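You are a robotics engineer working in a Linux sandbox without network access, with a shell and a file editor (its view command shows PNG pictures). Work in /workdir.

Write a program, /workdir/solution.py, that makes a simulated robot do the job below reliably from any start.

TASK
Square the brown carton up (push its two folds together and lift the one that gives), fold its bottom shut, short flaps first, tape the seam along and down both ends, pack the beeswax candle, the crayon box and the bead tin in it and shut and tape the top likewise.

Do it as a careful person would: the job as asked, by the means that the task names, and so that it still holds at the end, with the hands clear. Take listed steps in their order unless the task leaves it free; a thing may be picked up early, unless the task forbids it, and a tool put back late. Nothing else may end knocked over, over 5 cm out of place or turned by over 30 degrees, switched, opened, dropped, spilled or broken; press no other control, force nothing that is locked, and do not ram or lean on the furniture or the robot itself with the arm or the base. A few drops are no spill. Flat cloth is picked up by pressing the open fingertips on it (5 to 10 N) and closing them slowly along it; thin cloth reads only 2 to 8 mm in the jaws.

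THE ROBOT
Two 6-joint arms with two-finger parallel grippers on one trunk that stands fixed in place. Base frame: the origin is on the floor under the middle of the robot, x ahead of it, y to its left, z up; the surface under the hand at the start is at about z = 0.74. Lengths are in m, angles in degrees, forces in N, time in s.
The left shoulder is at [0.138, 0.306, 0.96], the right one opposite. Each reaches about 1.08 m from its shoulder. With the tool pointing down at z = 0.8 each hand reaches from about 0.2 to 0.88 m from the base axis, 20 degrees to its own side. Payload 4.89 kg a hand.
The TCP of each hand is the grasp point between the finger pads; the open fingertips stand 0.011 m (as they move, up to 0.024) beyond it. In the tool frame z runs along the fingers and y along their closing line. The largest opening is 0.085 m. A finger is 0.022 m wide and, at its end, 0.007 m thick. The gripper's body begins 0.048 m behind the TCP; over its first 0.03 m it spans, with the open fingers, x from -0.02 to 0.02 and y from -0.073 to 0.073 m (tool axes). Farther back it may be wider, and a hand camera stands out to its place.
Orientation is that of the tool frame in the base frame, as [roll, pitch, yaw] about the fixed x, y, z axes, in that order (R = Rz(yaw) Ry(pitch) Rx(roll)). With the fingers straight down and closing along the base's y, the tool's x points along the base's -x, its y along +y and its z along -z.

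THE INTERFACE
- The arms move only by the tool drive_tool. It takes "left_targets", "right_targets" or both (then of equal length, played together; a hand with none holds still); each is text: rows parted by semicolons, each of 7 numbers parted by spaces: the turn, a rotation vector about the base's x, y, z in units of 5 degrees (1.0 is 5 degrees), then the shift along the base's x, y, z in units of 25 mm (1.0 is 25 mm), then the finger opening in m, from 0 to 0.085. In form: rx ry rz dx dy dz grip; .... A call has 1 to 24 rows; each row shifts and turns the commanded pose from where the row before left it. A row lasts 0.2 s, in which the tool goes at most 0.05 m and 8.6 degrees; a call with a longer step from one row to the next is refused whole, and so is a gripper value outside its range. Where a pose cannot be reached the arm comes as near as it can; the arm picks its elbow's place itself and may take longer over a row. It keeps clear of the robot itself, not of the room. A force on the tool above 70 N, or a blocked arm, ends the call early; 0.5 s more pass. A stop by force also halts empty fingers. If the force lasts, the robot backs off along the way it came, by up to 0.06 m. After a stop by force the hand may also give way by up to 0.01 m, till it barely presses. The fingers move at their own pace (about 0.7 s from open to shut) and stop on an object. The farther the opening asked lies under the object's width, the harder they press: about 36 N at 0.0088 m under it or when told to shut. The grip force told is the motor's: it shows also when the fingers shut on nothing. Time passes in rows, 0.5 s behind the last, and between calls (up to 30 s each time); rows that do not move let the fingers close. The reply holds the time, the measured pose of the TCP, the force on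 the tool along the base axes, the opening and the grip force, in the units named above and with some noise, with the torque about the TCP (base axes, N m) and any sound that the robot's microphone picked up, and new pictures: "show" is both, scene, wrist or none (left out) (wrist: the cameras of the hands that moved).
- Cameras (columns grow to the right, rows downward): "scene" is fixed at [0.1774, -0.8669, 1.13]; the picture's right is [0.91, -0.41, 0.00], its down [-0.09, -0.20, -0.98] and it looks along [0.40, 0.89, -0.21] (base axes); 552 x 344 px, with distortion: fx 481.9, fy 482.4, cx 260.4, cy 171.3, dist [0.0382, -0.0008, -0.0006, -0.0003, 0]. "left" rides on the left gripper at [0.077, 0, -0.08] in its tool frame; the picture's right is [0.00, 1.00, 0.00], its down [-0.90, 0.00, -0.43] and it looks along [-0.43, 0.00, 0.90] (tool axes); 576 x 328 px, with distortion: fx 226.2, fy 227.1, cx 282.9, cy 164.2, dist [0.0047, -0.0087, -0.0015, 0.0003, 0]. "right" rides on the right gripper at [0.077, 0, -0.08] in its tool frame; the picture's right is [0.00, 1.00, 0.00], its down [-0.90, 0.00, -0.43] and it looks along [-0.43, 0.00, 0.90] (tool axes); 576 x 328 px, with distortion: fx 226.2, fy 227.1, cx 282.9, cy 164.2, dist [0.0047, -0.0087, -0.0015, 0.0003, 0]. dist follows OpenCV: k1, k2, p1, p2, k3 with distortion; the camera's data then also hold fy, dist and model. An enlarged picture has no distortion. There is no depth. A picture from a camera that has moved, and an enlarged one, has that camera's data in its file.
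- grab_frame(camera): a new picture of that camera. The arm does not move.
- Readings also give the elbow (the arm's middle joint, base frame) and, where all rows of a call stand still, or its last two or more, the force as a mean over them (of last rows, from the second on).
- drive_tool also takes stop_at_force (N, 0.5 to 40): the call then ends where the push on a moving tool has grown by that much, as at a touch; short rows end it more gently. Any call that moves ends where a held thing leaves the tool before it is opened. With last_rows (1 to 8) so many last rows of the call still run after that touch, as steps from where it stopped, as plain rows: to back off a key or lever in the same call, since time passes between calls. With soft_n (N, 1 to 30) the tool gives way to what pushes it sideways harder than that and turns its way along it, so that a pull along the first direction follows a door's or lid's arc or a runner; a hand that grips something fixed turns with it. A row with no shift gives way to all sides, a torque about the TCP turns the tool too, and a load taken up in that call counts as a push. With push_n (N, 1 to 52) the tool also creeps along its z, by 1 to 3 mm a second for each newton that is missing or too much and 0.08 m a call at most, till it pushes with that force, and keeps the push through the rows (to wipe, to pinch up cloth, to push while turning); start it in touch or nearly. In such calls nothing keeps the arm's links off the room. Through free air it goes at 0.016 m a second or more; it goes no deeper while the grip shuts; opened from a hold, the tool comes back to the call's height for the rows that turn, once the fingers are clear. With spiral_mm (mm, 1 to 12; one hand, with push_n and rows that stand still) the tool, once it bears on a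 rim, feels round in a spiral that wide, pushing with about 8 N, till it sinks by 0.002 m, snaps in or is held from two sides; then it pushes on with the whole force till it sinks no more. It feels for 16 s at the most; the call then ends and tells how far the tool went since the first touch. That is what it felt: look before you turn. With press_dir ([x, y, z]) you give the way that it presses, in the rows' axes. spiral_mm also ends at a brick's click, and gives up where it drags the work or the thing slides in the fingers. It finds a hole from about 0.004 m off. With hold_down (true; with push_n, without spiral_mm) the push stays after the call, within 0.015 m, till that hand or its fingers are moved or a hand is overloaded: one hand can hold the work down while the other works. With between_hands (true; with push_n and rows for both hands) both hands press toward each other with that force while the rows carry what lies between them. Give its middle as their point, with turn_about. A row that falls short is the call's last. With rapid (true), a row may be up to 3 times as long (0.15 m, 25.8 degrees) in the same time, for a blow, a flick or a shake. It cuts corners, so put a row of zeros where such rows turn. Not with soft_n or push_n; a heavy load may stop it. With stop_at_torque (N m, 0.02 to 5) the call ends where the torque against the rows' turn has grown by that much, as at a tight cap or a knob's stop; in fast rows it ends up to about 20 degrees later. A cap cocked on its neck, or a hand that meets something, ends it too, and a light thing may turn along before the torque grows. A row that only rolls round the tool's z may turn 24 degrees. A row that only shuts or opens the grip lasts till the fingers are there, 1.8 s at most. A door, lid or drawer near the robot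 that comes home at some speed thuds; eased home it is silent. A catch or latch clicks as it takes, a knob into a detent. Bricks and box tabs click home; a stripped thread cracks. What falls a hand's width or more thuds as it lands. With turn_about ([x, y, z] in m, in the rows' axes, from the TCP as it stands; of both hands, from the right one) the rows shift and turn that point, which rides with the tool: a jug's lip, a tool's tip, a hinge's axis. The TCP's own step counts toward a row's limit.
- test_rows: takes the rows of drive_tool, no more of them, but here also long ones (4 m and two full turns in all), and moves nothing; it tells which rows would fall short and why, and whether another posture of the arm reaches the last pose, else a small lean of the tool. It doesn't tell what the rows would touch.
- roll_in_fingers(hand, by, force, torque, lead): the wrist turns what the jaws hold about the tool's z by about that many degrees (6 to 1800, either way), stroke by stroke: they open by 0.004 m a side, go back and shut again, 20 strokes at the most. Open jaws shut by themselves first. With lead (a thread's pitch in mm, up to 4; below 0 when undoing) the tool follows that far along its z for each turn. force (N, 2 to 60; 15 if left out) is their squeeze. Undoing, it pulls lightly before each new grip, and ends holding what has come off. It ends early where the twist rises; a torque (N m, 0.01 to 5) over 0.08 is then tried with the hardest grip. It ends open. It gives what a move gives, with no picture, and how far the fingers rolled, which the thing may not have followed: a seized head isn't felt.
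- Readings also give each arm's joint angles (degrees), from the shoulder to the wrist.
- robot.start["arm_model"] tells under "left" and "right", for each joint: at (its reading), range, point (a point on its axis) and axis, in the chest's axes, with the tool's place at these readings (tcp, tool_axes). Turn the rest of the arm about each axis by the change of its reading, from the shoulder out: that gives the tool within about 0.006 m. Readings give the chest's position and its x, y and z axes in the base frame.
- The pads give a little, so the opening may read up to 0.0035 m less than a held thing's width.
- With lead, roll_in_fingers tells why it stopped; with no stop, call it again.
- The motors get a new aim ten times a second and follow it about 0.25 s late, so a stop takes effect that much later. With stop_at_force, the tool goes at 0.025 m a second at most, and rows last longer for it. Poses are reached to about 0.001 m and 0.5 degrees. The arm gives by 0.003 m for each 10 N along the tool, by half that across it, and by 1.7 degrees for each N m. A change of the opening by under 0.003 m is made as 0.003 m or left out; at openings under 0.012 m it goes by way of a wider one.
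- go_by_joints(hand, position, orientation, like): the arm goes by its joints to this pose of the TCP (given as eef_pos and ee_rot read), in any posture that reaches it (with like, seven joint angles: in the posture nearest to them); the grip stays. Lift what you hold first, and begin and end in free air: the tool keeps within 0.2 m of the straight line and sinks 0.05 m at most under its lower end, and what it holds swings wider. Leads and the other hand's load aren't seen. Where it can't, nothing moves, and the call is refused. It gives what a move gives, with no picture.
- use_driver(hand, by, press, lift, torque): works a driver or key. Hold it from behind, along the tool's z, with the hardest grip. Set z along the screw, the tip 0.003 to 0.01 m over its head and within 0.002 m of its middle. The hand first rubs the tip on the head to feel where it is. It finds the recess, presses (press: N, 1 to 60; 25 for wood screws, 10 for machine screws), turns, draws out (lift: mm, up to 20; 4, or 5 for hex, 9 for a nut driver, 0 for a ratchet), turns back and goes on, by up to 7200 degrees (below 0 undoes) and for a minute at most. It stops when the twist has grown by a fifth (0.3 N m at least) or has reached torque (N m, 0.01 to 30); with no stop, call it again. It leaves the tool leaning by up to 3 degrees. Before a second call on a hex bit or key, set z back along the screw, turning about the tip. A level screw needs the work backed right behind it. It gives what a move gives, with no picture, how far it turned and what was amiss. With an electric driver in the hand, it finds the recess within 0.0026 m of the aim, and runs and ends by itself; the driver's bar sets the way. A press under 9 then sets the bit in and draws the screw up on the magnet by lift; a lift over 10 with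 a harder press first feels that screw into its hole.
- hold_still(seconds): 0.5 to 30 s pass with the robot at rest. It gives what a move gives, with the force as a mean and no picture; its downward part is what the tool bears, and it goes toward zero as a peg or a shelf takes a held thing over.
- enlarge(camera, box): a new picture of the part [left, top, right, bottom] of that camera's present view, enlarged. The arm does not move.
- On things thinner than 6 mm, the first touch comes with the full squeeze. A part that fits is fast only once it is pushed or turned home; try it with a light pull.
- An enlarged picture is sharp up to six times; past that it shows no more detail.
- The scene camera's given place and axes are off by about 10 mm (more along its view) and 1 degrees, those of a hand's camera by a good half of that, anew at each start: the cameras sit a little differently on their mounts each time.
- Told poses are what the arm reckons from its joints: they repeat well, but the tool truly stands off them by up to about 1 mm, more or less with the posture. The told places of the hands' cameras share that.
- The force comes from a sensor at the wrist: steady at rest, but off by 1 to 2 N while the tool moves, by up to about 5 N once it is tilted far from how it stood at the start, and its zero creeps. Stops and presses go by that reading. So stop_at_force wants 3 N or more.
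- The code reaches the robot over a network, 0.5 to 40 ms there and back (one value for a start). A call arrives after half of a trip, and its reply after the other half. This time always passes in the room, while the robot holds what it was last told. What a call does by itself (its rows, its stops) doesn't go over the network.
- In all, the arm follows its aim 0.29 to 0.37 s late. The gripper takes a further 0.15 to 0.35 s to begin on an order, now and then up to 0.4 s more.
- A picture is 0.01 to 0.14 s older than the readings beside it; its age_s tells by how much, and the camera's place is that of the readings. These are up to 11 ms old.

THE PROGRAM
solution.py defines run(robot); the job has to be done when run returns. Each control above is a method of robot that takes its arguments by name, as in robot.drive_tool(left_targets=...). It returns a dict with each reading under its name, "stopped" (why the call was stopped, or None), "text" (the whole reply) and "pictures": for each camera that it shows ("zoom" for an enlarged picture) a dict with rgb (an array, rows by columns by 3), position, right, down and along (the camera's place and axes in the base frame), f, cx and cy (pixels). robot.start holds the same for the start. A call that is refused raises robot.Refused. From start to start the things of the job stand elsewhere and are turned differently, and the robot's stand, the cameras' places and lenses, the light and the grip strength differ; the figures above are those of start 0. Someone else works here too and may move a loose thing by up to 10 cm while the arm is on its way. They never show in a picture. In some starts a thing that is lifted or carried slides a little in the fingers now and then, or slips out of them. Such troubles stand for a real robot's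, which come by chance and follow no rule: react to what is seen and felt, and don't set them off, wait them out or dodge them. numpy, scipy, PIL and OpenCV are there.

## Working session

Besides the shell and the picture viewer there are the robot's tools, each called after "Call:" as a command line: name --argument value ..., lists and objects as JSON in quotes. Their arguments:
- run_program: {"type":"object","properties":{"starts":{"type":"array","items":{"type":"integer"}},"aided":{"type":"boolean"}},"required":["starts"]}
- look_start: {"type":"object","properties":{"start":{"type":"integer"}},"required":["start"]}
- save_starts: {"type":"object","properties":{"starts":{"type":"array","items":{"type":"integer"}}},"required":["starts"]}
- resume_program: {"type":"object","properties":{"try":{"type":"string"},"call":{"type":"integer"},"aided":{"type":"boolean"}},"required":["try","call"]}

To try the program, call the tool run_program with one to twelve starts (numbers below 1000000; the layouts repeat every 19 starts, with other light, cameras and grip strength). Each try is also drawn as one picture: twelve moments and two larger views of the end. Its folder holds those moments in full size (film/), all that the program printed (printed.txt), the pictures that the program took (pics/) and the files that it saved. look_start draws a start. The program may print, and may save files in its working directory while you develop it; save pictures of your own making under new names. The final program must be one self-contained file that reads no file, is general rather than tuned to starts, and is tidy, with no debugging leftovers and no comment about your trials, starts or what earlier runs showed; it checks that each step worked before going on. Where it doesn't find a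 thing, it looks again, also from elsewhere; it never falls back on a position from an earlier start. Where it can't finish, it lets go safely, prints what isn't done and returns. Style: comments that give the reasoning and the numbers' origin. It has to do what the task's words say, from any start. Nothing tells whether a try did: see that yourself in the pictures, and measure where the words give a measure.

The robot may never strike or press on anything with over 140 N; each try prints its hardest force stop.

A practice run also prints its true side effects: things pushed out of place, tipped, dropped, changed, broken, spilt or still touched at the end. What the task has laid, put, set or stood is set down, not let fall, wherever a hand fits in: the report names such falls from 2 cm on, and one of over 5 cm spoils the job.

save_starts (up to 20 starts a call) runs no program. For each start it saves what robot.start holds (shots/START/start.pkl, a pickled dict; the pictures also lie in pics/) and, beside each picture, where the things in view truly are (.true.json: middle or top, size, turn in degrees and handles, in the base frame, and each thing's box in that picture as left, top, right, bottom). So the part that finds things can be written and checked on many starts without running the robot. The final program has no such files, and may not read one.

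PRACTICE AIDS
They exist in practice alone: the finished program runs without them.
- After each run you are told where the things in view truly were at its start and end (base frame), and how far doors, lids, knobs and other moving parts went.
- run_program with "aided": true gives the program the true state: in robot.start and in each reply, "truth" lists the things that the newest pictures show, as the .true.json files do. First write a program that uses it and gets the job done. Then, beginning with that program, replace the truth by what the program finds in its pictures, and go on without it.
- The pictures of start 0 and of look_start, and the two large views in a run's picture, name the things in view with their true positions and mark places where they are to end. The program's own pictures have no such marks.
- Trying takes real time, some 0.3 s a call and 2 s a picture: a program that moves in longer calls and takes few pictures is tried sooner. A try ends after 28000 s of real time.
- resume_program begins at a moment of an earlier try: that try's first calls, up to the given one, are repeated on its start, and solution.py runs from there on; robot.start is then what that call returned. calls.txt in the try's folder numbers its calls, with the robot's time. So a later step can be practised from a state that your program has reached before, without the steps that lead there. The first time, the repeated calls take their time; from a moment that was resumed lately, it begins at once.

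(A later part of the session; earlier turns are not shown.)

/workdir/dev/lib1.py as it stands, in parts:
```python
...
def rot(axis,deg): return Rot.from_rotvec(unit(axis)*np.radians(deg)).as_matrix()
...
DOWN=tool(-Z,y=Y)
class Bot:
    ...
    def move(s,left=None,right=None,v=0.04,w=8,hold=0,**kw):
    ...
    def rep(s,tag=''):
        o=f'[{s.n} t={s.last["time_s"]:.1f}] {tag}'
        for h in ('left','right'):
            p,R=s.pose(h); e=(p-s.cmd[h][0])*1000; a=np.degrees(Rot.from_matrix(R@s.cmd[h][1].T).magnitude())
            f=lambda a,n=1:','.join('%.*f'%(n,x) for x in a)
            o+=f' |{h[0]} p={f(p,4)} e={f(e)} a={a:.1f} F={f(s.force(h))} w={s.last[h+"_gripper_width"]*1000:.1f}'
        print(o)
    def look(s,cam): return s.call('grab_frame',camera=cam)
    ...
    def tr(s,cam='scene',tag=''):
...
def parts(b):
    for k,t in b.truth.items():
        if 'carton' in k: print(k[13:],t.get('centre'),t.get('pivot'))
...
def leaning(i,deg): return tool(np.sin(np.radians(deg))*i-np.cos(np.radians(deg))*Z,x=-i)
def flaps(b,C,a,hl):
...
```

```bash
cd /workdir; ls runs/030_start14/pics runs/030_start14/film; cat summ.py; python summ.py 2>/dev/null | head -150; cat dev/vis.py
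```

```text
runs/030_start14/film:
00_168s.png
01_179s.png
02_179s.png
03_186s.png
04_197s.png
05_207s.png
06_207s.png
07_218s.png
08_218s.png
09_224s.png
10_224s.png
11_224s.png

runs/030_start14/pics:
133_zoom.json
133_zoom.png
142_scene.json
142_scene.png
143_right.json
143_right.png
145_left.json
145_left.png
154_scene.json
154_scene.png
162_scene.json
162_scene.png
165_scene.json
165_scene.png
import json,pickle
for s in range(19):
    d=json.load(open(f'shots/{s}/pics/000_right.true.json'))['things']
    d2=json.load(open(f'shots/{s}/pics/000_scene.true.json'))['things']
    d3=json.load(open(f'shots/{s}/pics/000_left.true.json'))['things']
    T={t['name']:t for t in d+d2+d3}
    st=pickle.load(open(f'shots/{s}/start.pkl','rb'))
    print('==',s,st['left_eef_pos'],st['right_eef_pos'],st['chest position'], st['pictures']['scene']['position'])
    for n,t in T.items():
        if 'flap' in n: continue
        if 'wall' in n: print('   ',n,t['centre'],t['pivot'],t['now']); continue
        print('   ',n,t.get('centre',t.get('top')),t['size'],t['yaw'],t.get('foot_top_z'),t.get('handles',''))
== 0 [0.4594, 0.5288, 1.0033] [0.5611, 0.0082, 1.0733] [0.0002, -0.0, 0.9601] [ 0.1774 -0.8669  1.13  ]
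    brown carton [0.681, 0.166, 0.742] [0.22, 0.101, 0.004] -95.0 [0.74, 0.743] 
    beeswax candle [0.693, 0.388, 0.765] [0.05, 0.05, 0.035] -3.0 [0.748, 0.783] 
    brown carton inside [0.636, 0.169, 0.818] [0.208, 0.138] -95.0 None 
    crayon box [0.697, 0.475, 0.763] [0.085, 0.05, 0.03] -3.0 [0.748, 0.778] 
    bead tin [0.701, 0.563, 0.763] [0.054, 0.054, 0.03] -3.0 [0.748, 0.778] 
    brown carton back wall [0.668, 0.016, 0.751] [0.659, -0.093, 0.749] 178.0
    brown carton right wall [0.666, -0.019, 0.744] [0.672, 0.056, 0.743] 2.0
    red project board [0.697, 0.475, 0.744] [0.11, 0.26, 0.008] -3.0 [0.74, 0.748] 
    brown carton left wall [0.684, 0.201, 0.748] [0.677, 0.126, 0.749] 2.0
    blue tape gun [0.707, -0.202, 0.769] [0.307, 0.125, 0.058] -1.0 [0.74, 0.798] [[0.613, -0.218, 0.769]]
== 1 [0.4783, 0.4983, 1.0902] [0.4696, 0.0669, 0.9852] [0.0001, -0.0001, 0.9598] [0.0798 1.2384 1.0977]
    brown carton [0.643, 0.218, 0.742] [0.22, 0.101, 0.004] -104.0 [0.74, 0.743] 
    beeswax candle [0.634, 0.462, 0.765] [0.05, 0.05, 0.035] -80.0 [0.748, 0.783] 
    brown carton inside [0.6, 0.228, 0.818] [0.208, 0.138] -104.0 None 
    crayon box [0.721, 0.477, 0.763] [0.085, 0.05, 0.03] -80.0 [0.748, 0.778] 
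    bead tin [0.808, 0.491, 0.763] [0.054, 0.054, 0.03] -80.0 [0.748, 0.778] 
    brown carton back wall [0.608, 0.072, 0.751] [0.582, -0.035, 0.749] 178.0
    brown carton left wall [0.651, 0.252, 0.748] [0.634, 0.179, 0.749] 2.0
    blue tape gun [0.645, -0.188, 0.769] [0.307, 0.125, 0.058] -8.0 [0.74, 0.798] [[0.55, -0.193, 0.769]]
    red project board [0.721, 0.477, 0.744] [0.11, 0.26, 0.008] -80.0 [0.74, 0.748] 
== 2 [0.4656, 0.3763, 1.0661] [0.5601, 0.002, 1.0454] [-0.0, 0.0001, 0.96] [ 0.2478 -0.6112  1.1858]
    brown carton [0.644, 0.095, 0.742] [0.22, 0.101, 0.004] -68.0 [0.74, 0.743] 
    beeswax candle [0.725, 0.379, 0.765] [0.05, 0.05, 0.035] 108.0 [0.748, 0.783] 
    brown carton inside [0.603, 0.078, 0.818] [0.208, 0.138] -68.0 None 
    crayon box [0.641, 0.352, 0.763] [0.085, 0.05, 0.03] 108.0 [0.748, 0.778] 
    bead tin [0.557, 0.324, 0.763] [0.054, 0.054, 0.03] 108.0 [0.748, 0.778] 
    brown carton back wall [0.701, -0.044, 0.751] [0.743, -0.146, 0.749] 178.0
    brown carton left wall [0.631, 0.127, 0.748] [0.66, 0.058, 0.749] 2.0
    red project board [0.641, 0.352, 0.744] [0.11, 0.26, 0.008] 108.0 [0.74, 0.748] 
== 3 [0.5018, 0.4371, 1.0551] [0.5593, 0.0354, 0.9877] [0.0001, 0.0001, 0.9602] [0.2834 0.8623 1.0362]
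    brown carton [0.686, 0.165, 0.742] [0.22, 0.101, 0.004] -118.0 [0.74, 0.743] 
    beeswax candle [0.698, 0.406, 0.765] [0.05, 0.05, 0.035] -91.0 [0.748, 0.783] 
    brown carton inside [0.647, 0.186, 0.818] [0.208, 0.138] -118.0 None 
    crayon box [0.786, 0.404, 0.763] [0.085, 0.05, 0.03] -91.0 [0.748, 0.778] 
    bead tin [0.873, 0.402, 0.763] [0.054, 0.054, 0.03] -91.0 [0.748, 0.778] 
    brown carton back wall [0.615, 0.033, 0.751] [0.563, -0.064, 0.749] 178.0
    brown carton left wall [0.703, 0.196, 0.748] [0.667, 0.13, 0.749] 2.0
    blue tape gun [0.642, -0.238, 0.769] [0.307, 0.125, 0.058] -13.0 [0.74, 0.798] [[0.547, -0.233, 0.769]]
    red project board [0.786, 0.404, 0.744] [0.11, 0.26, 0.008] -91.0 [0.74, 0.748] 
== 4 [0.5358, 0.5275, 1.0189] [0.5588, -0.0452, 1.0165] [0.0, -0.0, 0.9601] [ 0.1438 -0.4892  1.0646]
    brown carton [0.709, 0.089, 0.742] [0.22, 0.101, 0.004] -104.0 [0.74, 0.743] 
    beeswax candle [0.56, 0.315, 0.765] [0.05, 0.05, 0.035] -50.0 [0.748, 0.783] 
    brown carton inside [0.666, 0.1, 0.818] [0.208, 0.138] -104.0 None 
    crayon box [0.627, 0.371, 0.763] [0.085, 0.05, 0.03] -50.0 [0.748, 0.778] 
    bead tin [0.695, 0.428, 0.763] [0.054, 0.054, 0.03] -50.0 [0.748, 0.778] 
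    brown carton back wall [0.671, -0.056, 0.751] [0.644, -0.163, 0.749] 178.0
    brown carton right wall [0.663, -0.091, 0.744] [0.681, -0.018, 0.743] 2.0
    red project board [0.627, 0.371, 0.744] [0.11, 0.26, 0.008] -50.0 [0.74, 0.748] 
    brown carton left wall [0.717, 0.123, 0.748] [0.699, 0.05, 0.749] 2.0
    blue tape gun [0.677, -0.279, 0.769] [0.307, 0.125, 0.058] 0.0 [0.74, 0.798] [[0.584, -0.297, 0.769]]
== 5 [0.5556, 0.4776, 1.0631] [0.5601, 0.0152, 0.9857] [-0.0001, -0.0, 0.9601] [ 0.2852 -0.5172  1.2544]
    brown carton [0.655, 0.106, 0.742] [0.22, 0.101, 0.004] -67.0 [0.74, 0.743] 
    beeswax candle [0.698, 0.321, 0.765] [0.05, 0.05, 0.035] 14.0 [0.748, 0.783] 
    brown carton inside [0.614, 0.089, 0.818] [0.208, 0.138] -67.0 None 
    crayon box [0.677, 0.406, 0.763] [0.085, 0.05, 0.03] 14.0 [0.748, 0.778] 
    bead tin [0.657, 0.492, 0.763] [0.054, 0.054, 0.03] 14.0 [0.748, 0.778] 
    brown carton left wall [0.641, 0.139, 0.748] [0.671, 0.07, 0.749] 2.0
    brown carton back wall [0.714, -0.031, 0.751] [0.757, -0.133, 0.749] 178.0
    brown carton right wall [0.728, -0.064, 0.744] [0.698, 0.005, 0.743] 2.0
== 6 [0.4114, 0.5902, 0.9775] [0.559, 0.0376, 1.0452] [0.0002, 0.0001, 0.9599] [ 0.1205 -0.4934  1.1405]
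    brown carton [0.537, 0.183, 0.742] [0.22, 0.101, 0.004] -69.0 [0.74, 0.743] 
    beeswax candle [0.616, 0.494, 0.765] [0.05, 0.05, 0.035] 119.0 [0.748, 0.783] 
    brown carton inside [0.496, 0.166, 0.818] [0.208, 0.138] -69.0 None 
    crayon box [0.539, 0.451, 0.763] [0.085, 0.05, 0.03] 119.0 [0.748, 0.778] 
    bead tin [0.462, 0.408, 0.763] [0.054, 0.054, 0.03] 119.0 [0.748, 0.778] 
    brown carton back wall [0.592, 0.043, 0.751] [0.632, -0.059, 0.749] 178.0
    red project board [0.539, 0.451, 0.744] [0.11, 0.26, 0.008] 119.0 [0.74, 0.748] 
    brown carton right wall [0.605, 0.01, 0.744] [0.577, 0.08, 0.743] 2.0
    brown carton left wall [0.525, 0.215, 0.748] [0.552, 0.146, 0.749] 2.0
== 7 [0.5445, 0.535, 1.0098] [0.6479, -0.0648, 0.9804] [0.0002, 0.0, 0.9601] [ 0.3712 -0.5809  1.0813]
    brown carton [0.632, 0.119, 0.742] [0.22, 0.101, 0.004] -79.0 [0.74, 0.743] 
    beeswax candle [0.785, 0.408, 0.765] [0.05, 0.05, 0.035] 88.0 [0.748, 0.783] 
    brown carton inside [0.588, 0.111, 0.818] [0.208, 0.138] -79.0 None 
    crayon box [0.697, 0.412, 0.763] [0.085, 0.05, 0.03] 88.0 [0.748, 0.778] 
    bead tin [0.609, 0.415, 0.763] [0.054, 0.054, 0.03] 88.0 [0.748, 0.778] 
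    brown carton back wall [0.66, -0.028, 0.751] [0.68, -0.136, 0.749] 178.0
    brown carton right wall [0.666, -0.062, 0.744] [0.652, 0.011, 0.743] 2.0
    blue tape gun [0.624, -0.254, 0.769] [0.307, 0.125, 0.058] -7.0 [0.74, 0.798] [[0.53, -0.261, 0.769]]
    brown carton left wall [0.625, 0.154, 0.748] [0.639, 0.08, 0.749] 2.0
== 8 [0.5996, 0.0461, 1.0257] [0.4883, -0.5458, 1.0238] [0.0001, 0.0001, 0.9601] [-0.1063 -0.6185  1.0521]
    brown carton [0.628, -0.371, 0.742] [0.22, 0.101, 0.004] -134.0 [0.74, 0.743] 
    beeswax candle [0.846, -0.241, 0.765] [0.05, 0.05, 0.035] -34.0 [0.748, 0.783] 
    brown carton inside [0.596, -0.34, 0.818] [0.208, 0.138] -134.0 None 
    crayon box [0.895, -0.168, 0.763] [0.085, 0.05, 0.03] -34.0 [0.748, 0.778] 
    bead tin [0.944, -0.094, 0.763] [0.054, 0.054, 0.03] -34.0 [0.748, 0.778] 
    blue tape gun [0.432, -0.628, 0.769] [0.307, 0.125, 0.058] -48.0 [0.74, 0.798] [[0.357, -0.57, 0.769]]
    brown carton right wall [0.499, -0.504, 0.744] [0.552, -0.45, 0.743] 2.0
    brown carton back wall [0.524, -0.478, 0.751] [0.447, -0.557, 0.749] 178.0
    brown carton left wall [0.653, -0.345, 0.748] [0.6, -0.399, 0.749] 2.0
== 9 [0.4947, 0.488, 1.0122] [0.5603, -0.0199, 1.0203] [-0.0001, -0.0001, 0.9601] [ 0.0365 -0.6782  1.2298]
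    brown carton [0.719, 0.153, 0.742] [0.22, 0.101, 0.004] -91.0 [0.74, 0.743] 
    beeswax candle [0.693, 0.521, 0.765] [0.05, 0.05, 0.035] -160.0 [0.748, 0.783] 
    brown carton inside [0.674, 0.153, 0.818] [0.208, 0.138] -91.0 None 
    crayon box [0.723, 0.438, 0.763] [0.085, 0.05, 0.03] -160.0 [0.748, 0.778] 
    bead tin [0.753, 0.355, 0.763] [0.054, 0.054, 0.03] -160.0 [0.748, 0.778] 
    brown carton back wall [0.717, 0.003, 0.751] [0.715, -0.107, 0.749] 178.0
    brown carton right wall [0.716, -0.032, 0.744] [0.717, 0.043, 0.743] 2.0
    red project board [0.723, 0.438, 0.744] [0.11, 0.26, 0.008] -160.0 [0.74, 0.748] 
    blue tape gun [0.725, -0.229, 0.769] [0.307, 0.125, 0.058] -1.0 [0.74, 0.798] [[0.632, -0.245, 0.769]]
    brown carton left wall [0.719, 0.188, 0.748] [0.718, 0.113, 0.749] 2.0
== 10 [0.4941, 0.3428, 0.9772] [0.5602, -0.0191, 1.0415] [-0.0, -0.0001, 0.96] [-0.0516 -1.1373  1.5328]
    brown carton [0.645, 0.098, 0.742] [0.22, 0.101, 0.004] -90.0 [0.74, 0.743] 
    beeswax candle [0.805, 0.301, 0.765] [0.05, 0.05, 0.035] 63.0 [0.748, 0.783] 
    brown carton inside [0.6, 0.098, 0.818] [0.208, 0.138] -90.0 None 
    crayon box [0.726, 0.34, 0.763] [0.085, 0.05, 0.03] 63.0 [0.748, 0.778] 
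    bead tin [0.647, 0.38, 0.763] [0.054, 0.054, 0.03] 63.0 [0.748, 0.778] 
    brown carton back wall [0.645, -0.052, 0.751] [0.646, -0.162, 0.749] 178.0
    brown carton right wall [0.645, -0.087, 0.744] [0.645, -0.012, 0.743] 2.0
    red project board [0.726, 0.34, 0.744] [0.11, 0.26, 0.008] 63.0 [0.74, 0.748] 
    brown carton left wall [0.645, 0.133, 0.748] [0.645, 0.058, 0.749] 2.0
== 11 [0.4754, 0.5342, 1.0725] [0.5602, 0.0208, 1.036] [0.0001, 0.0001, 0.9601] [ 0.1386 -0.7616  1.3262]
    brown carton [0.67, 0.192, 0.742] [0.22, 0.101, 0.004] -86.0 [0.74, 0.743] 
    beeswax candle [0.58, 0.535, 0.765] [0.05, 0.05, 0.035] -142.0 [0.748, 0.783] 
    brown carton inside [0.626, 0.188, 0.818] [0.208, 0.138] -86.0 None 
    crayon box [0.635, 0.466, 0.763] [0.085, 0.05, 0.03] -142.0 [0.748, 0.778] 
    bead tin [0.689, 0.397, 0.763] [0.054, 0.054, 0.03] -142.0 [0.748, 0.778] 
    brown carton back wall [0.681, 0.042, 0.751] [0.689, -0.068, 0.749] 178.0
    brown carton right wall [0.684, 0.007, 0.744] [0.678, 0.082, 0.743] 2.0
    blue tape gun [0.613, -0.218, 0.769] [0.307, 0.125, 0.058] -2.0 [0.74, 0.798] [[0.519, -0.233, 0.769]]
    brown carton left wall [0.667, 0.227, 0.748] [0.673, 0.152, 0.749] 2.0
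    red project board [0.635, 0.466, 0.744] [0.11, 0.26, 0.008] -142.0 [0.74, 0.748] 
== 12 [0.45, 0.457, 1.0796] [0.5599, -0.0272, 1.004] [-0.0001, 0.0, 0.96] [-0.0642  0.6101  1.2439]
    brown carton [0.552, 0.066, 0.742] [0.22, 0.101, 0.004] -73.0 [0.74, 0.743] 
    beeswax candle [0.5, 0.478, 0.765] [0.05, 0.05, 0.035] -137.0 [0.748, 0.783] 
    brown carton inside [0.51, 0.053, 0.818] [0.208, 0.138] -73.0 None 
    crayon box [0.559, 0.413, 0.763] [0.085, 0.05, 0.03] -137.0 [0.748, 0.778] 
    bead tin [0.619, 0.348, 0.763] [0.054, 0.054, 0.03] -137.0 [0.748, 0.778] 
    brown carton back wall [0.596, -0.077, 0.751] [0.628, -0.182, 0.749] 178.0
    brown carton left wall [0.542, 0.1, 0.748] [0.564, 0.028, 0.749] 2.0
    blue tape gun [0.615, -0.254, 0.769] [0.307, 0.125, 0.058] 5.0 [0.74, 0.798] [[0.523, -0.28, 0.769]]
    red project board [0.559, 0.413, 0.744] [0.11, 0.26, 0.008] -137.0 [0.74, 0.748] 
    leaflet [0.878, 0.19, 0.873] [0.42, 0.193, 0.265] -70.0 [0.74, 1.005] 
== 13 [0.6747, 0.3277, 1.0135] [0.5244, -0.1975, 0.9931] [0.0, -0.0001, 0.9599] [-0.0453  0.0966  1.0428]
    brown carton [0.79, -0.088, 0.742] [0.22, 0.101, 0.004] -124.0 [0.74, 0.743] 
    beeswax candle [1.005, 0.036, 0.765] [0.05, 0.05, 0.035] -9.0 [0.748, 0.783] 
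    brown carton inside [0.753, -0.064, 0.818] [0.208, 0.138] -124.0 None 
    crayon box [1.018, 0.123, 0.763] [0.085, 0.05, 0.03] -9.0 [0.748, 0.778] 
    bead tin [1.031, 0.21, 0.763] [0.054, 0.054, 0.03] -9.0 [0.748, 0.778] 
    blue tape gun [0.545, -0.357, 0.769] [0.307, 0.125, 0.058] -46.0 [0.74, 0.798] [[0.467, -0.302, 0.769]]
    brown carton back wall [0.707, -0.213, 0.751] [0.646, -0.305, 0.749] 178.0
    brown carton left wall [0.809, -0.059, 0.748] [0.768, -0.122, 0.749] 2.0
== 14 [0.5795, 0.5383, 1.0373] [0.5602, -0.0231, 1.0195] [0.0001, -0.0001, 0.9601] [0.1951 0.9149 1.1177]
    brown carton [0.712, 0.116, 0.742] [0.22, 0.101, 0.004] -90.0 [0.74, 0.743] 
    beeswax candle [0.802, 0.424, 0.765] [0.05, 0.05, 0.035] 101.0 [0.748, 0.783] 
    brown carton inside [0.667, 0.115, 0.818] [0.208, 0.138] -90.0 None 
    crayon box [0.716, 0.407, 0.763] [0.085, 0.05, 0.03] 101.0 [0.748, 0.778] 
    bead tin [0.63, 0.39, 0.763] [0.054, 0.054, 0.03] 101.0 [0.748, 0.778] 
    brown carton back wall [0.713, -0.034, 0.751] [0.714, -0.144, 0.749] 178.0
    red project board [0.716, 0.407, 0.744] [0.11, 0.26, 0.008] 101.0 [0.74, 0.748] 
import json,numpy as np,cv2
from PIL import Image
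def load(path):
    d=json.load(open(path.replace('.png','.json'))); d['rgb']=np.array(Image.open(path).convert('RGB')); return d
def project(c,P):
    P=np.asarray(P,float)-np.array(c['position']); 
    z=P@np.array(c['along']); x=P@np.array(c['right'])/z; y=P@np.array(c['down'])/z
    k=c.get('dist')
    if k is not None:
        r2=x*x+y*y; g=1+k[0]*r2+k[1]*r2*r2
        x,y=x*g+2*k[2]*x*y+k[3]*(r2+2*x*x),y*g+k[2]*(r2+2*y*y)+2*k[3]*x*y
    return np.stack([c['f']*x+c['cx'],c.get('fy',c['f'])*y+c['cy']],-1)
def plan(c,o,ax,ay,w,h,res):
    u,v=np.meshgrid(np.arange(w),np.arange(h))
    P=np.array(o)+u[...,None]*res*np.array(ax)+v[...,None]*res*np.array(ay)
    m=project(c,P).astype(np.float32)
    return cv2.remap(c['rgb'],m[...,0],m[...,1],cv2.INTER_CUBIC)
```

View /workdir/runs/030_start14/pics/145_left.png

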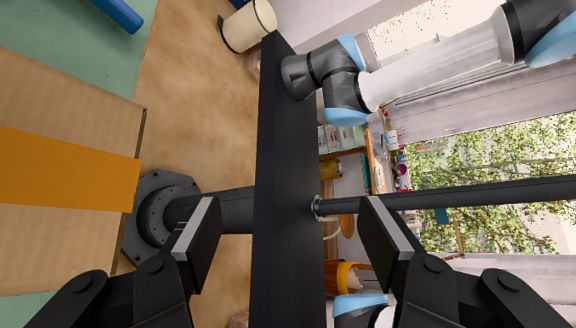

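View /workdir/runs/030_start14/pics/165_scene.png

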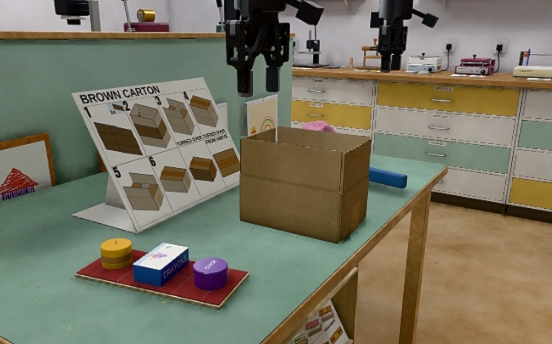

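```bash
cd /workdir; cat > dev/e18.py <<'EOF'
def run(robot):
    b=Bot(robot); b.look('scene'); C=np.array([0.641,0.061,0]); a=rot(Z,2)@X
    for name,w,x,lean,off,floor in (('beeswax candle',0.05,0.078,20,0,0.7475),('crayon box',0.05,-0.060,-15,0.03,0.7475),('bead tin',0.054,0.0165,0,0,0.7455)):
        t=b.truth[name]; P=np.array(t['centre']); P[2]=0.748+0.028
        i=a
        if name=='crayon box':
            i=rot(Z,t['yaw'])@X
            if i@(X-Y)<0: i=-i
        R=leaning(i,lean); P=P+i*off
        b.move(left=[(P+0.2*Z,R,0.075),(P+0.05*Z,R)]); b.move(left=(P,R),v=0.015); 
        b.move(left=(P,R,w-0.005),hold=1); b.rep('grip '+name); print(b.last['left_gripper_force'])
        Q=C+(x+off)*a+(floor+0.028)*Z; R2=leaning(a,lean)
        b.move(left=[(P+0.22*Z,R),(Q+0.22*Z,R2)]); b.rep('above'); b.look('left'); print(b.truth[name])
        b.move(left=(Q+0.10*Z,R2),v=0.02,hold=2); b.rep('in')
        b.move(left=(Q+0.02*Z,R2),v=0.02,hold=2); b.rep('in'); b.look('left')
        b.move(left=(Q-0.004*Z,R2),v=0.004,stop_at_force=3); b.rep('down')
        b.move(left=(None,None,w+0.008),hold=1); b.rep('open')
        b.move(left=(Q+0.22*Z,R2),v=0.03); b.rep('out'); b.tr('left'); print(b.truth[name])
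    b.move(left=([0.6,0.3,1.05],DOWN,0.07))
    flaps(b,C,a,0.843); parts(b)
EOF
cat dev/lib1.py dev/e18.py > solution.py
```

```text
(no output)
```

Call:
resume_program --try "030_start14" --call 128 --aided true

```text
start 14: the program ran to its end; ended at 315 s after 60 calls; force stops 0; side effects: none; picture: runs/031_start14/film.png
truly, at the start (base frame, m): brown carton middle [0.712, 0.116, 0.742], turned -90.0 degrees; beeswax candle middle [0.802, 0.424, 0.765], turned 101.0 degrees; brown carton inside top [0.667, 0.115, 0.818], turned -90.0 degrees; crayon box middle [0.716, 0.407, 0.763], turned 101.0 degrees; bead tin middle [0.63, 0.39, 0.763], turned 101.0 degrees; brown carton back bottom flap middle [0.624, -0.035, 0.751], turned to 0.0 degrees (shut 90.0, open 0.0); brown carton right bottom flap middle [0.628, -0.07, 0.744], turned to -0.0 degrees (shut 90.0, open 0.0); brown carton back wall middle [0.713, -0.034, 0.751], turned to 178.0 degrees (shut 90.0, open 0.0); brown carton front bottom flap middle [0.623, 0.115, 0.742], turned to 0.0 degrees (shut 90.0, open 0.0); brown carton left bottom flap middle [0.627, 0.15, 0.748], turned to 0.0 degrees (shut 90.0, open 0.0); red project board middle [0.716, 0.407, 0.744], turned 101.0 degrees; brown carton left wall middle [0.712, 0.151, 0.748], turned to 2.0 degrees (shut 90.0, open 0.0); brown carton back top flap middle [0.802, -0.034, 0.751], turned to 0.0 degrees (shut 90.0, open 0.0); blue tape gun middle [0.669, -0.248, 0.769], turned -11.0 degrees; brown carton front top flap middle [0.801, 0.116, 0.742], turned to 0.0 degrees (shut 90.0, open 0.0); brown carton left top flap middle [0.797, 0.151, 0.748], turned to 0.0 degrees (shut 90.0, open 0.0)
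truly, at the end (base frame, m): brown carton middle [0.632, 0.14, 0.792], turned 2.0 degrees; beeswax candle middle [0.712, 0.066, 0.765], turned 101.0 degrees; brown carton inside top [0.634, 0.063, 0.748], turned 2.0 degrees; crayon box middle [0.574, 0.061, 0.762], turned -178.0 degrees; bead tin middle [0.651, 0.062, 0.76], turned 102.0 degrees; brown carton back top flap middle [0.637, 0.011, 0.872], turned to 41.3 degrees (shut 90.0, open 0.0); brown carton front top flap middle [0.633, 0.111, 0.868], turned to 48.7 degrees (shut 90.0, open 0.0); brown carton right top flap middle [0.709, 0.065, 0.841], turned to 86.7 degrees (shut 90.0, open 0.0); brown carton left top flap middle [0.561, 0.061, 0.841], turned to 87.3 degrees (shut 90.0, open 0.0); brown carton back wall middle [0.638, -0.014, 0.792], turned to 90.6 degrees (shut 90.0, open 0.0); brown carton right wall middle [0.747, 0.067, 0.792], turned to 89.4 degrees (shut 90.0, open 0.0); brown carton left wall middle [0.523, 0.059, 0.792], turned to 89.4 degrees (shut 90.0, open 0.0); brown carton back bottom flap middle [0.637, 0.024, 0.742], turned to 90.0 degrees (shut 90.0, open 0.0); brown carton front bottom flap middle [0.633, 0.102, 0.742], turned to 90.0 degrees (shut 90.0, open 0.0); brown carton right bottom flap middle [0.709, 0.065, 0.745], turned to 89.7 degrees (shut 90.0, open 0.0); brown carton left bottom flap middle [0.561, 0.061, 0.745], turned to 89.7 degrees (shut 90.0, open 0.0)
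truly, parts that move: brown carton back bottom flap turns from 90 (shut) to 0 (open) degrees: 0 at the start, 0 to 90 on the way, 90 at the end; brown carton right bottom flap turns from 90 (shut) to 0 (open) degrees: -0 at the start, -0 to 89.8 on the way, 89.7 at the end; brown carton back wall turns from 90 (shut) to 0 (open) degrees: 178 at the start, 90.6 to 178 on the way, 90.6 at the end; brown carton front bottom flap turns from 90 (shut) to 0 (open) degrees: 0 at the start, 0 to 90.2 on the way, 90 at the end; brown carton left bottom flap turns from 90 (shut) to 0 (open) degrees: 0 at the start, 0 to 89.8 on the way, 89.7 at the end; brown carton left wall turns from 90 (shut) to 0 (open) degrees: 2 at the start, 2 to 89.4 on the way, 89.4 at the end; brown carton back top flap turns from 90 (shut) to 0 (open) degrees: 0 at the start, 0 to 84.7 on the way, 41.3 at the end; brown carton front top flap turns from 90 (shut) to 0 (open) degrees: 0 at the start, 0 to 88.3 on the way, 48.7 at the end
 w=85.1
 back B=90 back T=1 back wall=91 front B=90 front T=18 left B=90 left T=96 left wall=89 right B=90 right T=97 right wall=89 c=[0.632, 0.138, 0.792] yaw=2.0 tilt=90
[49 t=304.5] long 55 |l p=0.6390,0.1143,0.8943 e=-0.1,0.2,4.3 a=0.4 F=1.2,1.0,7.3 w=50.4 |r p=0.6409,0.0484,0.8451 e=-0.6,-0.6,2.3 a=0.1 F=1.2,-1.4,4.0 w=85.1
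 back B=90 back T=1 back wall=91 front B=90 front T=51 left B=90 left T=96 left wall=89 right B=90 right T=97 right wall=89 c=[0.632, 0.138, 0.792] yaw=2.0 tilt=90
A out back B=90 back T=1 back wall=91 front B=90 front T=52 left B=90 left T=88 left wall=89 right B=90 right T=87 right wall=89 c=[0.632, 0.138, 0.792] yaw=2.0 tilt=90
[53 t=309.2] left shut |l p=0.6399,0.0998,0.8699 e=0.3,-1.9,3.9 a=0.4 F=1.2,-3.7,6.6 w=50.0 |r p=0.6439,-0.0588,0.9226 e=-1.3,-0.6,0.4 a=0.1 F=1.9,-1.0,1.9 w=50.4
 back B=90 back T=1 back wall=91 front B=90 front T=87 left B=90 left T=90 left wall=89 right B=90 right T=90 right wall=89 c=[0.632, 0.138, 0.792] yaw=2.0 tilt=90
[55 t=311.5] right 35 |l p=0.6400,0.1009,0.8694 e=0.4,-0.8,3.4 a=0.4 F=1.2,-1.9,5.6 w=50.0 |r p=0.6429,-0.0007,0.9123 e=-0.2,-1.1,2.8 a=0.2 F=1.2,-5.8,6.0 w=50.4
 back B=90 back T=32 back wall=91 front B=90 front T=88 left B=90 left T=90 left wall=89 right B=90 right T=90 right wall=89 c=[0.632, 0.139, 0.792] yaw=2.0 tilt=90
[57 t=313.6] right 90 |l p=0.6400,0.1008,0.8692 e=0.4,-0.9,3.2 a=0.4 F=1.5,-2.7,5.0 w=50.0 |r p=0.6424,0.0220,0.8723 e=-0.0,1.7,4.3 a=0.4 F=1.5,3.3,8.4 w=50.8
 back B=90 back T=85 back wall=91 front B=90 front T=88 left B=90 left T=90 left wall=89 right B=90 right T=90 right wall=89 c=[0.632, 0.139, 0.792] yaw=2.0 tilt=90
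free back B=90 back T=41 back wall=91 front B=90 front T=49 left B=90 left T=87 left wall=89 right B=90 right T=87 right wall=89 c=[0.632, 0.14, 0.792] yaw=2.0 tilt=90
 [0.632, 0.14, 0.792] None
inside None None
back top flap [0.637, 0.011, 0.872] [0.638, -0.014, 0.843]
front top flap [0.633, 0.111, 0.868] [0.632, 0.14, 0.843]
right top flap [0.709, 0.065, 0.841] [0.747, 0.067, 0.839]
left top flap [0.561, 0.061, 0.841] [0.523, 0.059, 0.839]
back wall [0.638, -0.014, 0.792] [0.748, -0.008, 0.792]
right wall [0.747, 0.067, 0.792] [0.742, 0.142, 0.792]
left wall [0.523, 0.059, 0.792] [0.528, -0.016, 0.792]
back bottom flap [0.637, 0.024, 0.742] [0.638, -0.014, 0.742]
front bottom flap [0.633, 0.102, 0.742] [0.632, 0.14, 0.742]
right bottom flap [0.709, 0.065, 0.745] [0.747, 0.067, 0.746]
left bottom flap [0.561, 0.061, 0.745] [0.523, 0.059, 0.746]
```

```bash
cd /workdir; cut -c1-230 runs/031_start14/printed.txt | head -60; ls runs/031_start14/pics | head -30
```

```text
[4 t=229.8] grip beeswax candle |l p=0.8026,0.4243,0.7757 e=0.6,0.3,-0.3 a=0.3 F=-0.4,-0.5,1.0 w=49.3 |r p=0.5803,-0.2500,1.0497 e=0.4,0.1,-0.3 a=0.1 F=0.2,-1.1,0.5 w=70.3
17.7
[5 t=233.7] above |l p=0.7188,0.0642,0.9942 e=-0.2,0.5,-1.3 a=0.2 F=-0.1,-0.1,-0.2 w=49.3 |r p=0.5803,-0.2498,1.0496 e=0.4,0.3,-0.4 a=0.1 F=0.0,-1.0,0.2 w=70.3
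{'name': 'beeswax candle', 'centre': [0.719, 0.064, 0.984], 'size': [0.05, 0.05, 0.035], 'yaw': 101.0, 'tilt': 0, 'foot_top_z': [0.967, 1.002]}
[7 t=235.9] in |l p=0.7189,0.0647,0.8747 e=-0.1,1.0,-0.8 a=0.2 F=0.3,-0.1,0.3 w=49.3 |r p=0.5804,-0.2497,1.0496 e=0.5,0.4,-0.4 a=0.1 F=1.1,-0.9,0.5 w=70.3
[8 t=237.8] in |l p=0.7189,0.0641,0.7950 e=-0.1,0.4,-0.5 a=0.2 F=-0.7,-0.1,0.3 w=49.3 |r p=0.5804,-0.2497,1.0496 e=0.5,0.4,-0.4 a=0.1 F=0.7,-0.9,0.4 w=70.3
   stopped: stopped in row 6 (left hand): the force on the tool changed by as much as was asked; the c
[10 t=239.8] down |l p=0.7194,0.0640,0.7751 e=0.0,0.0,0.0 a=0.0 F=-0.3,0.0,1.2 w=49.3 |r p=0.5804,-0.2497,1.0496 e=0.0,0.0,0.0 a=0.0 F=0.6,-1.5,0.3 w=70.3
[11 t=241.2] open |l p=0.7193,0.0640,0.7751 e=-0.1,0.0,0.0 a=0.1 F=-0.3,0.2,0.9 w=58.4 |r p=0.5804,-0.2497,1.0496 e=0.0,0.0,0.0 a=0.0 F=0.7,-0.9,0.4 w=70.3
[12 t=243.4] out |l p=0.7189,0.0643,0.9959 e=-0.1,0.6,0.4 a=0.3 F=0.2,-0.6,-0.4 w=58.4 |r p=0.5804,-0.2497,1.0496 e=0.0,0.0,0.0 a=0.0 F=1.2,-0.9,0.8 w=70.3
 back B=90 back T=1 back wall=91 front B=90 front T=1 left T=0 left wall=89 right B=90 right T=0 right wall=89 c=[0.638, 0.138, 0.792] yaw=2.0 tilt=90
{'name': 'beeswax candle', 'centre': [0.719, 0.064, 0.765], 'size': [0.05, 0.05, 0.035], 'yaw': 101.0, 'tilt': 0, 'foot_top_z': [0.747, 0.783]}
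[16 t=250.7] grip crayon box |l p=0.7217,0.3779,0.7762 e=-0.0,0.3,0.2 a=0.2 F=-0.2,1.3,0.4 w=49.7 |r p=0.5803,-0.2497,1.0496 e=-0.1,0.0,0.0 a=0.0 F=0.2,-0.5,0.6 w=70.3
12.8
[17 t=254.8] above |l p=0.6102,0.0596,0.9962 e=-0.8,-0.4,0.7 a=0.1 F=0.3,1.1,-0.7 w=49.7 |r p=0.5802,-0.2498,1.0497 e=-0.2,-0.1,0.1 a=0.0 F=0.5,-0.4,0.8 w=70.3
{'name': 'crayon box', 'centre': [0.58, 0.058, 0.983], 'size': [0.085, 0.05, 0.03], 'yaw': -178.0, 'tilt': 0, 'foot_top_z': [0.968, 0.998]}
[19 t=257.1] in |l p=0.6102,0.0596,0.8763 e=-0.8,-0.4,0.8 a=0.3 F=0.6,0.4,-1.1 w=49.7 |r p=0.5804,-0.2497,1.0496 e=0.0,0.0,0.0 a=0.0 F=1.1,-0.8,0.6 w=70.3
[20 t=259.0] in |l p=0.6104,0.0598,0.7963 e=-0.6,-0.2,0.8 a=0.3 F=-0.1,0.9,-0.9 w=49.7 |r p=0.5804,-0.2497,1.0496 e=0.0,0.0,0.0 a=0.0 F=0.7,-0.5,0.5 w=70.3
   stopped: stopped in row 6 (left hand): the force on the tool changed by as much as was asked; the c
[22 t=261.0] down |l p=0.6108,0.0598,0.7754 e=0.0,0.0,0.0 a=0.0 F=0.2,0.9,1.0 w=49.7 |r p=0.5804,-0.2497,1.0496 e=0.0,0.0,0.0 a=0.0 F=0.9,-0.4,0.8 w=70.3
[23 t=262.5] open |l p=0.6108,0.0598,0.7754 e=0.0,0.0,0.0 a=0.0 F=0.3,0.9,0.2 w=58.1 |r p=0.5804,-0.2497,1.0496 e=0.0,0.0,0.0 a=0.0 F=0.4,-0.4,0.0 w=70.3
[24 t=264.7] out |l p=0.6104,0.0600,0.9958 e=-0.6,0.0,0.3 a=0.3 F=0.3,0.4,-0.6 w=58.1 |r p=0.5802,-0.2496,1.0495 e=-0.2,0.1,-0.1 a=0.0 F=0.6,-0.9,0.5 w=70.3
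 back B=90 back T=1 back wall=91 front B=90 front T=1 left B=90 left T=0 left wall=89 right B=90 right T=0 right wall=89 c=[0.638, 0.138, 0.792] yaw=2.0 tilt=90
{'name': 'crayon box', 'centre': [0.58, 0.059, 0.762], 'size': [0.085, 0.05, 0.03], 'yaw': -178.0, 'tilt': 0, 'foot_top_z': [0.747, 0.777]}
[28 t=271.2] grip bead tin |l p=0.6295,0.3900,0.7754 e=-0.5,0.0,-0.6 a=0.2 F=0.2,-0.3,0.7 w=52.8 |r p=0.5801,-0.2496,1.0496 e=-0.3,0.1,0.0 a=0.0 F=0.2,-1.1,0.2 w=70.3
17.6
[29 t=274.8] above |l p=0.6573,0.0608,0.9929 e=-0.2,-0.8,-0.6 a=0.2 F=0.3,0.2,-0.5 w=53.2 |r p=0.5800,-0.2496,1.0497 e=-0.4,0.1,0.1 a=0.0 F=0.6,-0.5,-0.5 w=70.3
{'name': 'bead tin', 'centre': [0.658, 0.061, 0.968], 'size': [0.054, 0.054, 0.03], 'yaw': 100.0, 'tilt': 2, 'foot_top_z': [0.952, 0.984]}
[31 t=277.1] in |l p=0.6571,0.0622,0.8733 e=-0.4,0.6,-0.2 a=0.2 F=0.3,0.5,-0.3 w=53.2 |r p=0.5801,-0.2494,1.0496 e=-0.3,0.3,0.0 a=0.0 F=0.7,-1.2,-0.5 w=70.3
[32 t=278.9] in |l p=0.6573,0.0619,0.7931 e=-0.2,0.3,-0.4 a=0.2 F=0.0,0.3,-0.6 w=53.2 |r p=0.5801,-0.2495,1.0496 e=-0.3,0.2,0.0 a=0.0 F=0.7,-1.1,-0.5 w=70.3
   stopped: stopped in row 3 (left hand): the force on the tool changed by as much as was asked; the c
[34 t=280.2] down |l p=0.6573,0.0620,0.7870 e=0.0,0.0,0.0 a=0.0 F=0.1,-0.4,0.3 w=53.2 |r p=0.5801,-0.2495,1.0496 e=0.0,0.0,0.0 a=0.0 F=0.4,-0.6,-0.2 w=70.3
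[35 t=281.6] open |l p=0.6573,0.0620,0.7870 e=0.0,0.0,0.0 a=0.0 F=0.0,0.0,0.3 w=62.3 |r p=0.5801,-0.2495,1.0496 e=0.0,0.0,0.0 a=0.0 F=0.4,-0.6,-0.1 w=70.3
[36 t=283.6] out |l p=0.6570,0.0612,0.9943 e=-0.5,-0.4,0.8 a=0.2 F=0.0,0.5,-0.4 w=62.3 |r p=0.5802,-0.2494,1.0495 e=0.1,0.1,-0.1 a=0.0 F=0.4,-1.0,-0.6 w=70.3
 back B=90 back T=1 back wall=91 front B=90 front T=1 left B=90 left T=0 left wall=89 right B=90 right T=0 right wall=89 c=[0.638, 0.138, 0.792] yaw=2.0 tilt=90
{'name': 'bead tin', 'centre': [0.657, 0.06, 0.761], 'size': [0.054, 0.054, 0.03], 'yaw': 102.0, 'tilt': 4, 'foot_top_z': [0.743, 0.778]}
[39 t=289.3] at |l p=0.4889,0.0437,0.9179 e=-0.6,-0.0,0.5 a=0.3 F=-0.3,0.1,0.6 w=0.0 |r p=0.7263,0.0519,0.9105 e=-0.8,-0.1,0.5 a=0.1 F=0.2,-0.6,-0.2 w=85.1
[40 t=291.9] short |l p=0.5489,0.0458,0.8936 e=-0.8,-0.0,1.8 a=0.4 F=-2.9,0.3,3.7 w=0.0 |r p=0.6711,0.0496,0.9012 e=1.1,-0.4,0.5 a=0.2 F=4.8,-1.5,1.3 w=85.1
 back B=90 back T=1 back wall=91 front B=90 front T=1 left B=90 left T=49 left wall=89 right B=90 right T=36 right wall=89 c=[0.634, 0.138, 0.792] yaw=2.0 tilt=90
[42 t=294.8] short |l p=0.5550,0.0457,0.8602 e=-0.7,-0.3,3.0 a=0.4 F=-1.2,0.5,5.4 w=0.0 |r p=0.6409,0.0484,0.8448 e=-0.6,-0.6,2.0 a=0.3 F=1.4,-1.4,3.3 w=85.1
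 back B=90 back T=1 back wall=91 front B=90 front T=1 left B=90 left T=98 left wall=89 right B=90 right T=97 right wall=89 c=[0.632, 0.138, 0.792] yaw=2.0 tilt=90
held back B=90 back T=1 back wall=91 front B=90 front T=1 left B=90 left T=96 left wall=89 right B=90 right T=97 right wall=89 c=[0.632, 0.138, 0.792] yaw=2.0 tilt=90
[46 t=300.4] long |l p=0.6365,0.1825,0.9177 e=-0.3,-0.1,0.7 a=0.2 F=0.6,-0.7,-1.4 w=50.0 |r p=0.6409,0.0485,0.8451 e=-0.6,-0.5,2.3 a=0.1 F=1.1,-1.4,3.8 w=85.1
[47 t=302.6] long 20 |l p=0.6376,0.1405,0.9137 e=-0.7,1.7,1.8 a=0.2 F=0.9,4.3,1.1 w=50.0 |r p=0.6409,0.0483,0.8450 e=-0.6,-0.7,2.2 a=0.1 F=0.9,-2.2,3.8 w=85.1
 back B=90 back T=1 back wall=91 front B=90 front T=18 left B=90 left T=96 left wall=89 right B=90 right T=97 right wall=89 c=[0.632, 0.138, 0.792] yaw=2.0 tilt=90
[49 t=304.5] long 55 |l p=0.6390,0.1143,0.8943 e=-0.1,0.2,4.3 a=0.4 F=1.2,1.0,7.3 w=50.4 |r p=0.6409,0.0484,0.8451 e=-0.6,-0.6,2.3 a=0.1 F=1.2,-1.4,4.0 w=85.1
 back B=90 back T=1 back wall=91 front B=90 front T=51 left B=90 left T=96 left wall=89 right B=90 right T=97 right wall=89 c=[0.632, 0.138, 0.792] yaw=2.0 tilt=90
A out back B=90 back T=1 back wall=91 front B=90 front T=52 left B=90 left T=88 left wall=89 right B=90 right T=87 right wall=89 c=[0.632, 0.138, 0.792] yaw=2.0 tilt=90
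[53 t=309.2] left shut |l p=0.6399,0.0998,0.8699 e=0.3,-1.9,3.9 a=0.4 F=1.2,-3.7,6.6 w=50.0 |r p=0.6439,-0.0588,0.9226 e=-1.3,-0.6,0.4 a=0.1 F=1.9,-1.0,1.9 w=50.4
 back B=90 back T=1 back wall=91 front B=90 front T=87 left B=90 left T=90 left wall=89 right B=90 right T=90 right wall=89 c=[0.632, 0.138, 0.792] yaw=2.0 tilt=90
[55 t=311.5] right 35 |l p=0.6400,0.1009,0.8694 e=0.4,-0.8,3.4 a=0.4 F=1.2,-1.9,5.6 w=50.0 |r p=0.6429,-0.0007,0.9123 e=-0.2,-1.1,2.8 a=0.2 F=1.2,-5.8,6.0 w=50.4
 back B=90 back T=32 back wall=91 front B=90 front T=88 left B=90 left T=90 left wall=89 right B=90 right T=90 right wall=89 c=[0.632, 0.139, 0.792] yaw=2.0 tilt=90
[57 t=313.6] right 90 |l p=0.6400,0.1008,0.8692 e=0.4,-0.9,3.2 a=0.4 F=1.5,-2.7,5.0 w=50.0 |r p=0.6424,0.0220,0.8723 e=-0.0,1.7,4.3 a=0.4 F=1.5,3.3,8.4 w=50.8
 back B=90 back T=85 back wall=91 front B=90 front T=88 left B=90 left T=90 left wall=89 right B=90 right T=90 right wall=89 c=[0.632, 0.139, 0.792] yaw=2.0 tilt=90
free back B=90 back T=41 back wall=91 front B=90 front T=49 left B=90 left T=87 left wall=89 right B=90 right T=87 right wall=89 c=[0.632, 0.14, 0.792] yaw=2.0 tilt=90
 [0.632, 0.14, 0.792] None
inside None None
back top flap [0.637, 0.011, 0.872] [0.638, -0.014, 0.843]
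front top flap [0.633, 0.111, 0.868] [0.632, 0.14, 0.843]
right top flap [0.709, 0.065, 0.841] [0.747, 0.067, 0.839]
168_scene.json
168_scene.png
169_scene.json
169_scene.png
174_left.json
174_left.png
178_left.json
178_left.png
182_left.json
182_left.png
188_left.json
188_left.png
191_left.json
191_left.png
196_left.json
196_left.png
201_left.json
201_left.png
205_left.json
205_left.png
209_left.json
209_left.png
214_scene.json
214_scene.png
216_scene.json
216_scene.png
218_scene.json
218_scene.png
221_scene.json
221_scene.png
```

View /workdir/runs/031_start14/film.png

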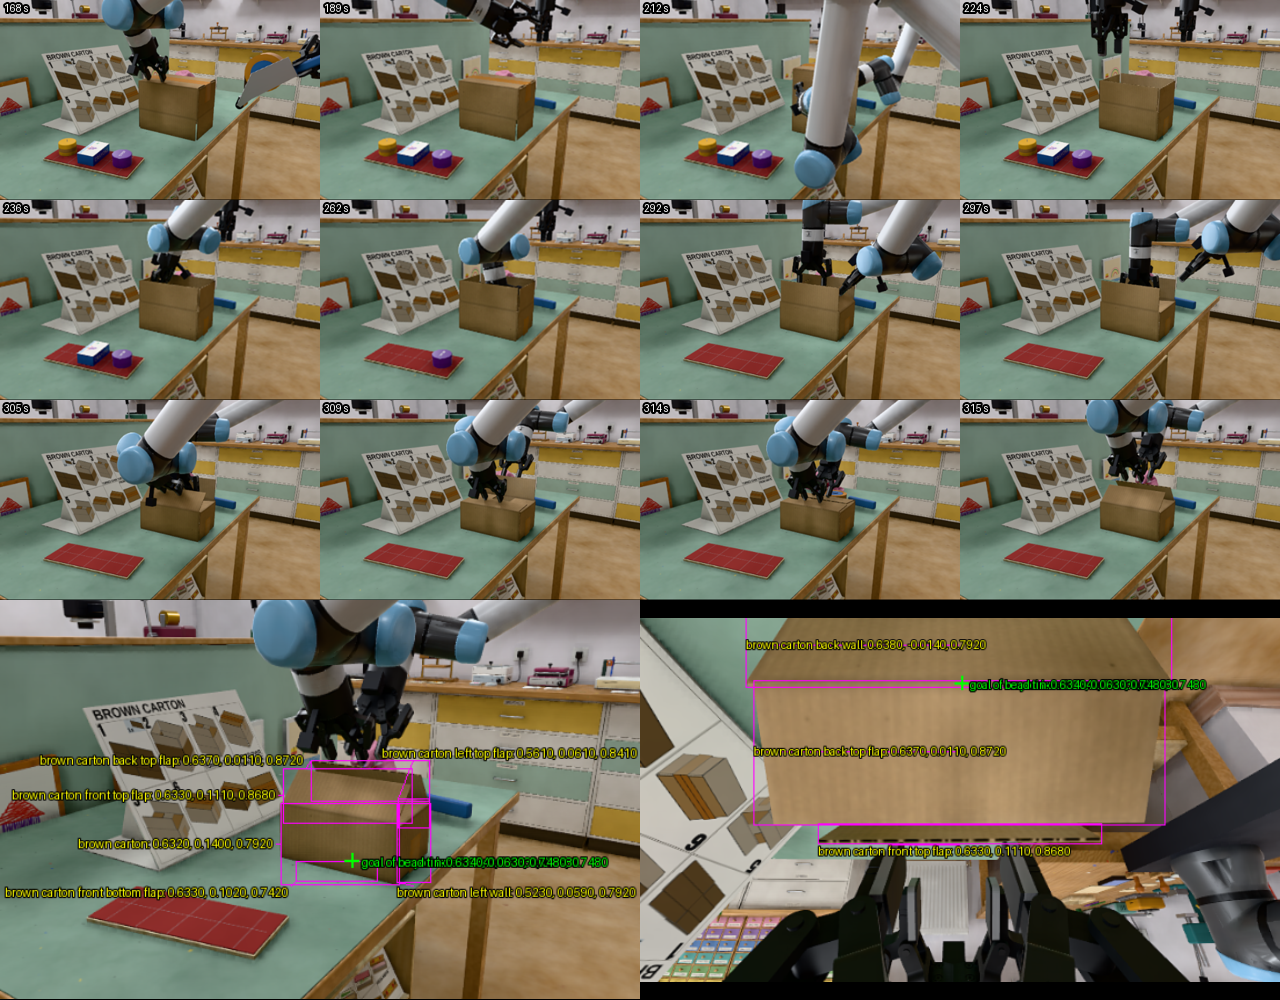

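```bash
cd /workdir
ls runs/019_start14/pics | grep -v scene; ls runs/0*_start14/pics/*right.png | tail -20; cat mont.py
```

```text
061_right.json
061_right.png
063_right.json
063_right.png
runs/004_start14/pics/000_right.png
runs/005_start14/pics/000_right.png
runs/005_start14/pics/007_right.png
runs/005_start14/pics/012_right.png
runs/006_start14/pics/000_right.png
runs/007_start14/pics/000_right.png
runs/008_start14/pics/000_right.png
runs/009_start14/pics/000_right.png
runs/010_start14/pics/000_right.png
runs/011_start14/pics/000_right.png
runs/012_start14/pics/000_right.png
runs/014_start14/pics/000_right.png
runs/016_start14/pics/057_right.png
runs/016_start14/pics/059_right.png
runs/019_start14/pics/061_right.png
runs/019_start14/pics/063_right.png
runs/020_start14/pics/067_right.png
runs/023_start14/pics/068_right.png
runs/030_start14/pics/143_right.png
import sys,glob
from PIL import Image,ImageDraw
# usage: mont.py out cols scale files...
out,cols,sc=sys.argv[1],int(sys.argv[2]),float(sys.argv[3]); fs=sys.argv[4:]
w,h=int(576*sc),int(347*sc)
rows=(len(fs)+cols-1)//cols
W=Image.new('RGB',(w*cols,h*rows))
for i,f in enumerate(fs):
    m=Image.open(f).convert('RGB'); s=min(w/m.width,h/m.height); m=m.resize((int(m.width*s),int(m.height*s)),Image.LANCZOS)
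    ImageDraw.Draw(m).text((3,3),f.split('/')[-1],fill=(255,255,0))
    W.paste(m,(w*(i%cols),h*(i//cols)))
W.save(out)
```

```bash
cd /workdir; python mont.py /tmp/m.png 2 1.2 runs/019_start14/pics/061_right.png runs/019_start14/pics/063_right.png runs/020_start14/pics/067_right.png runs/023_start14/pics/068_right.png runs/030_start14/pics/143_right.png runs/031_start14/pics/174_left.png
```

```text
(no output)
```

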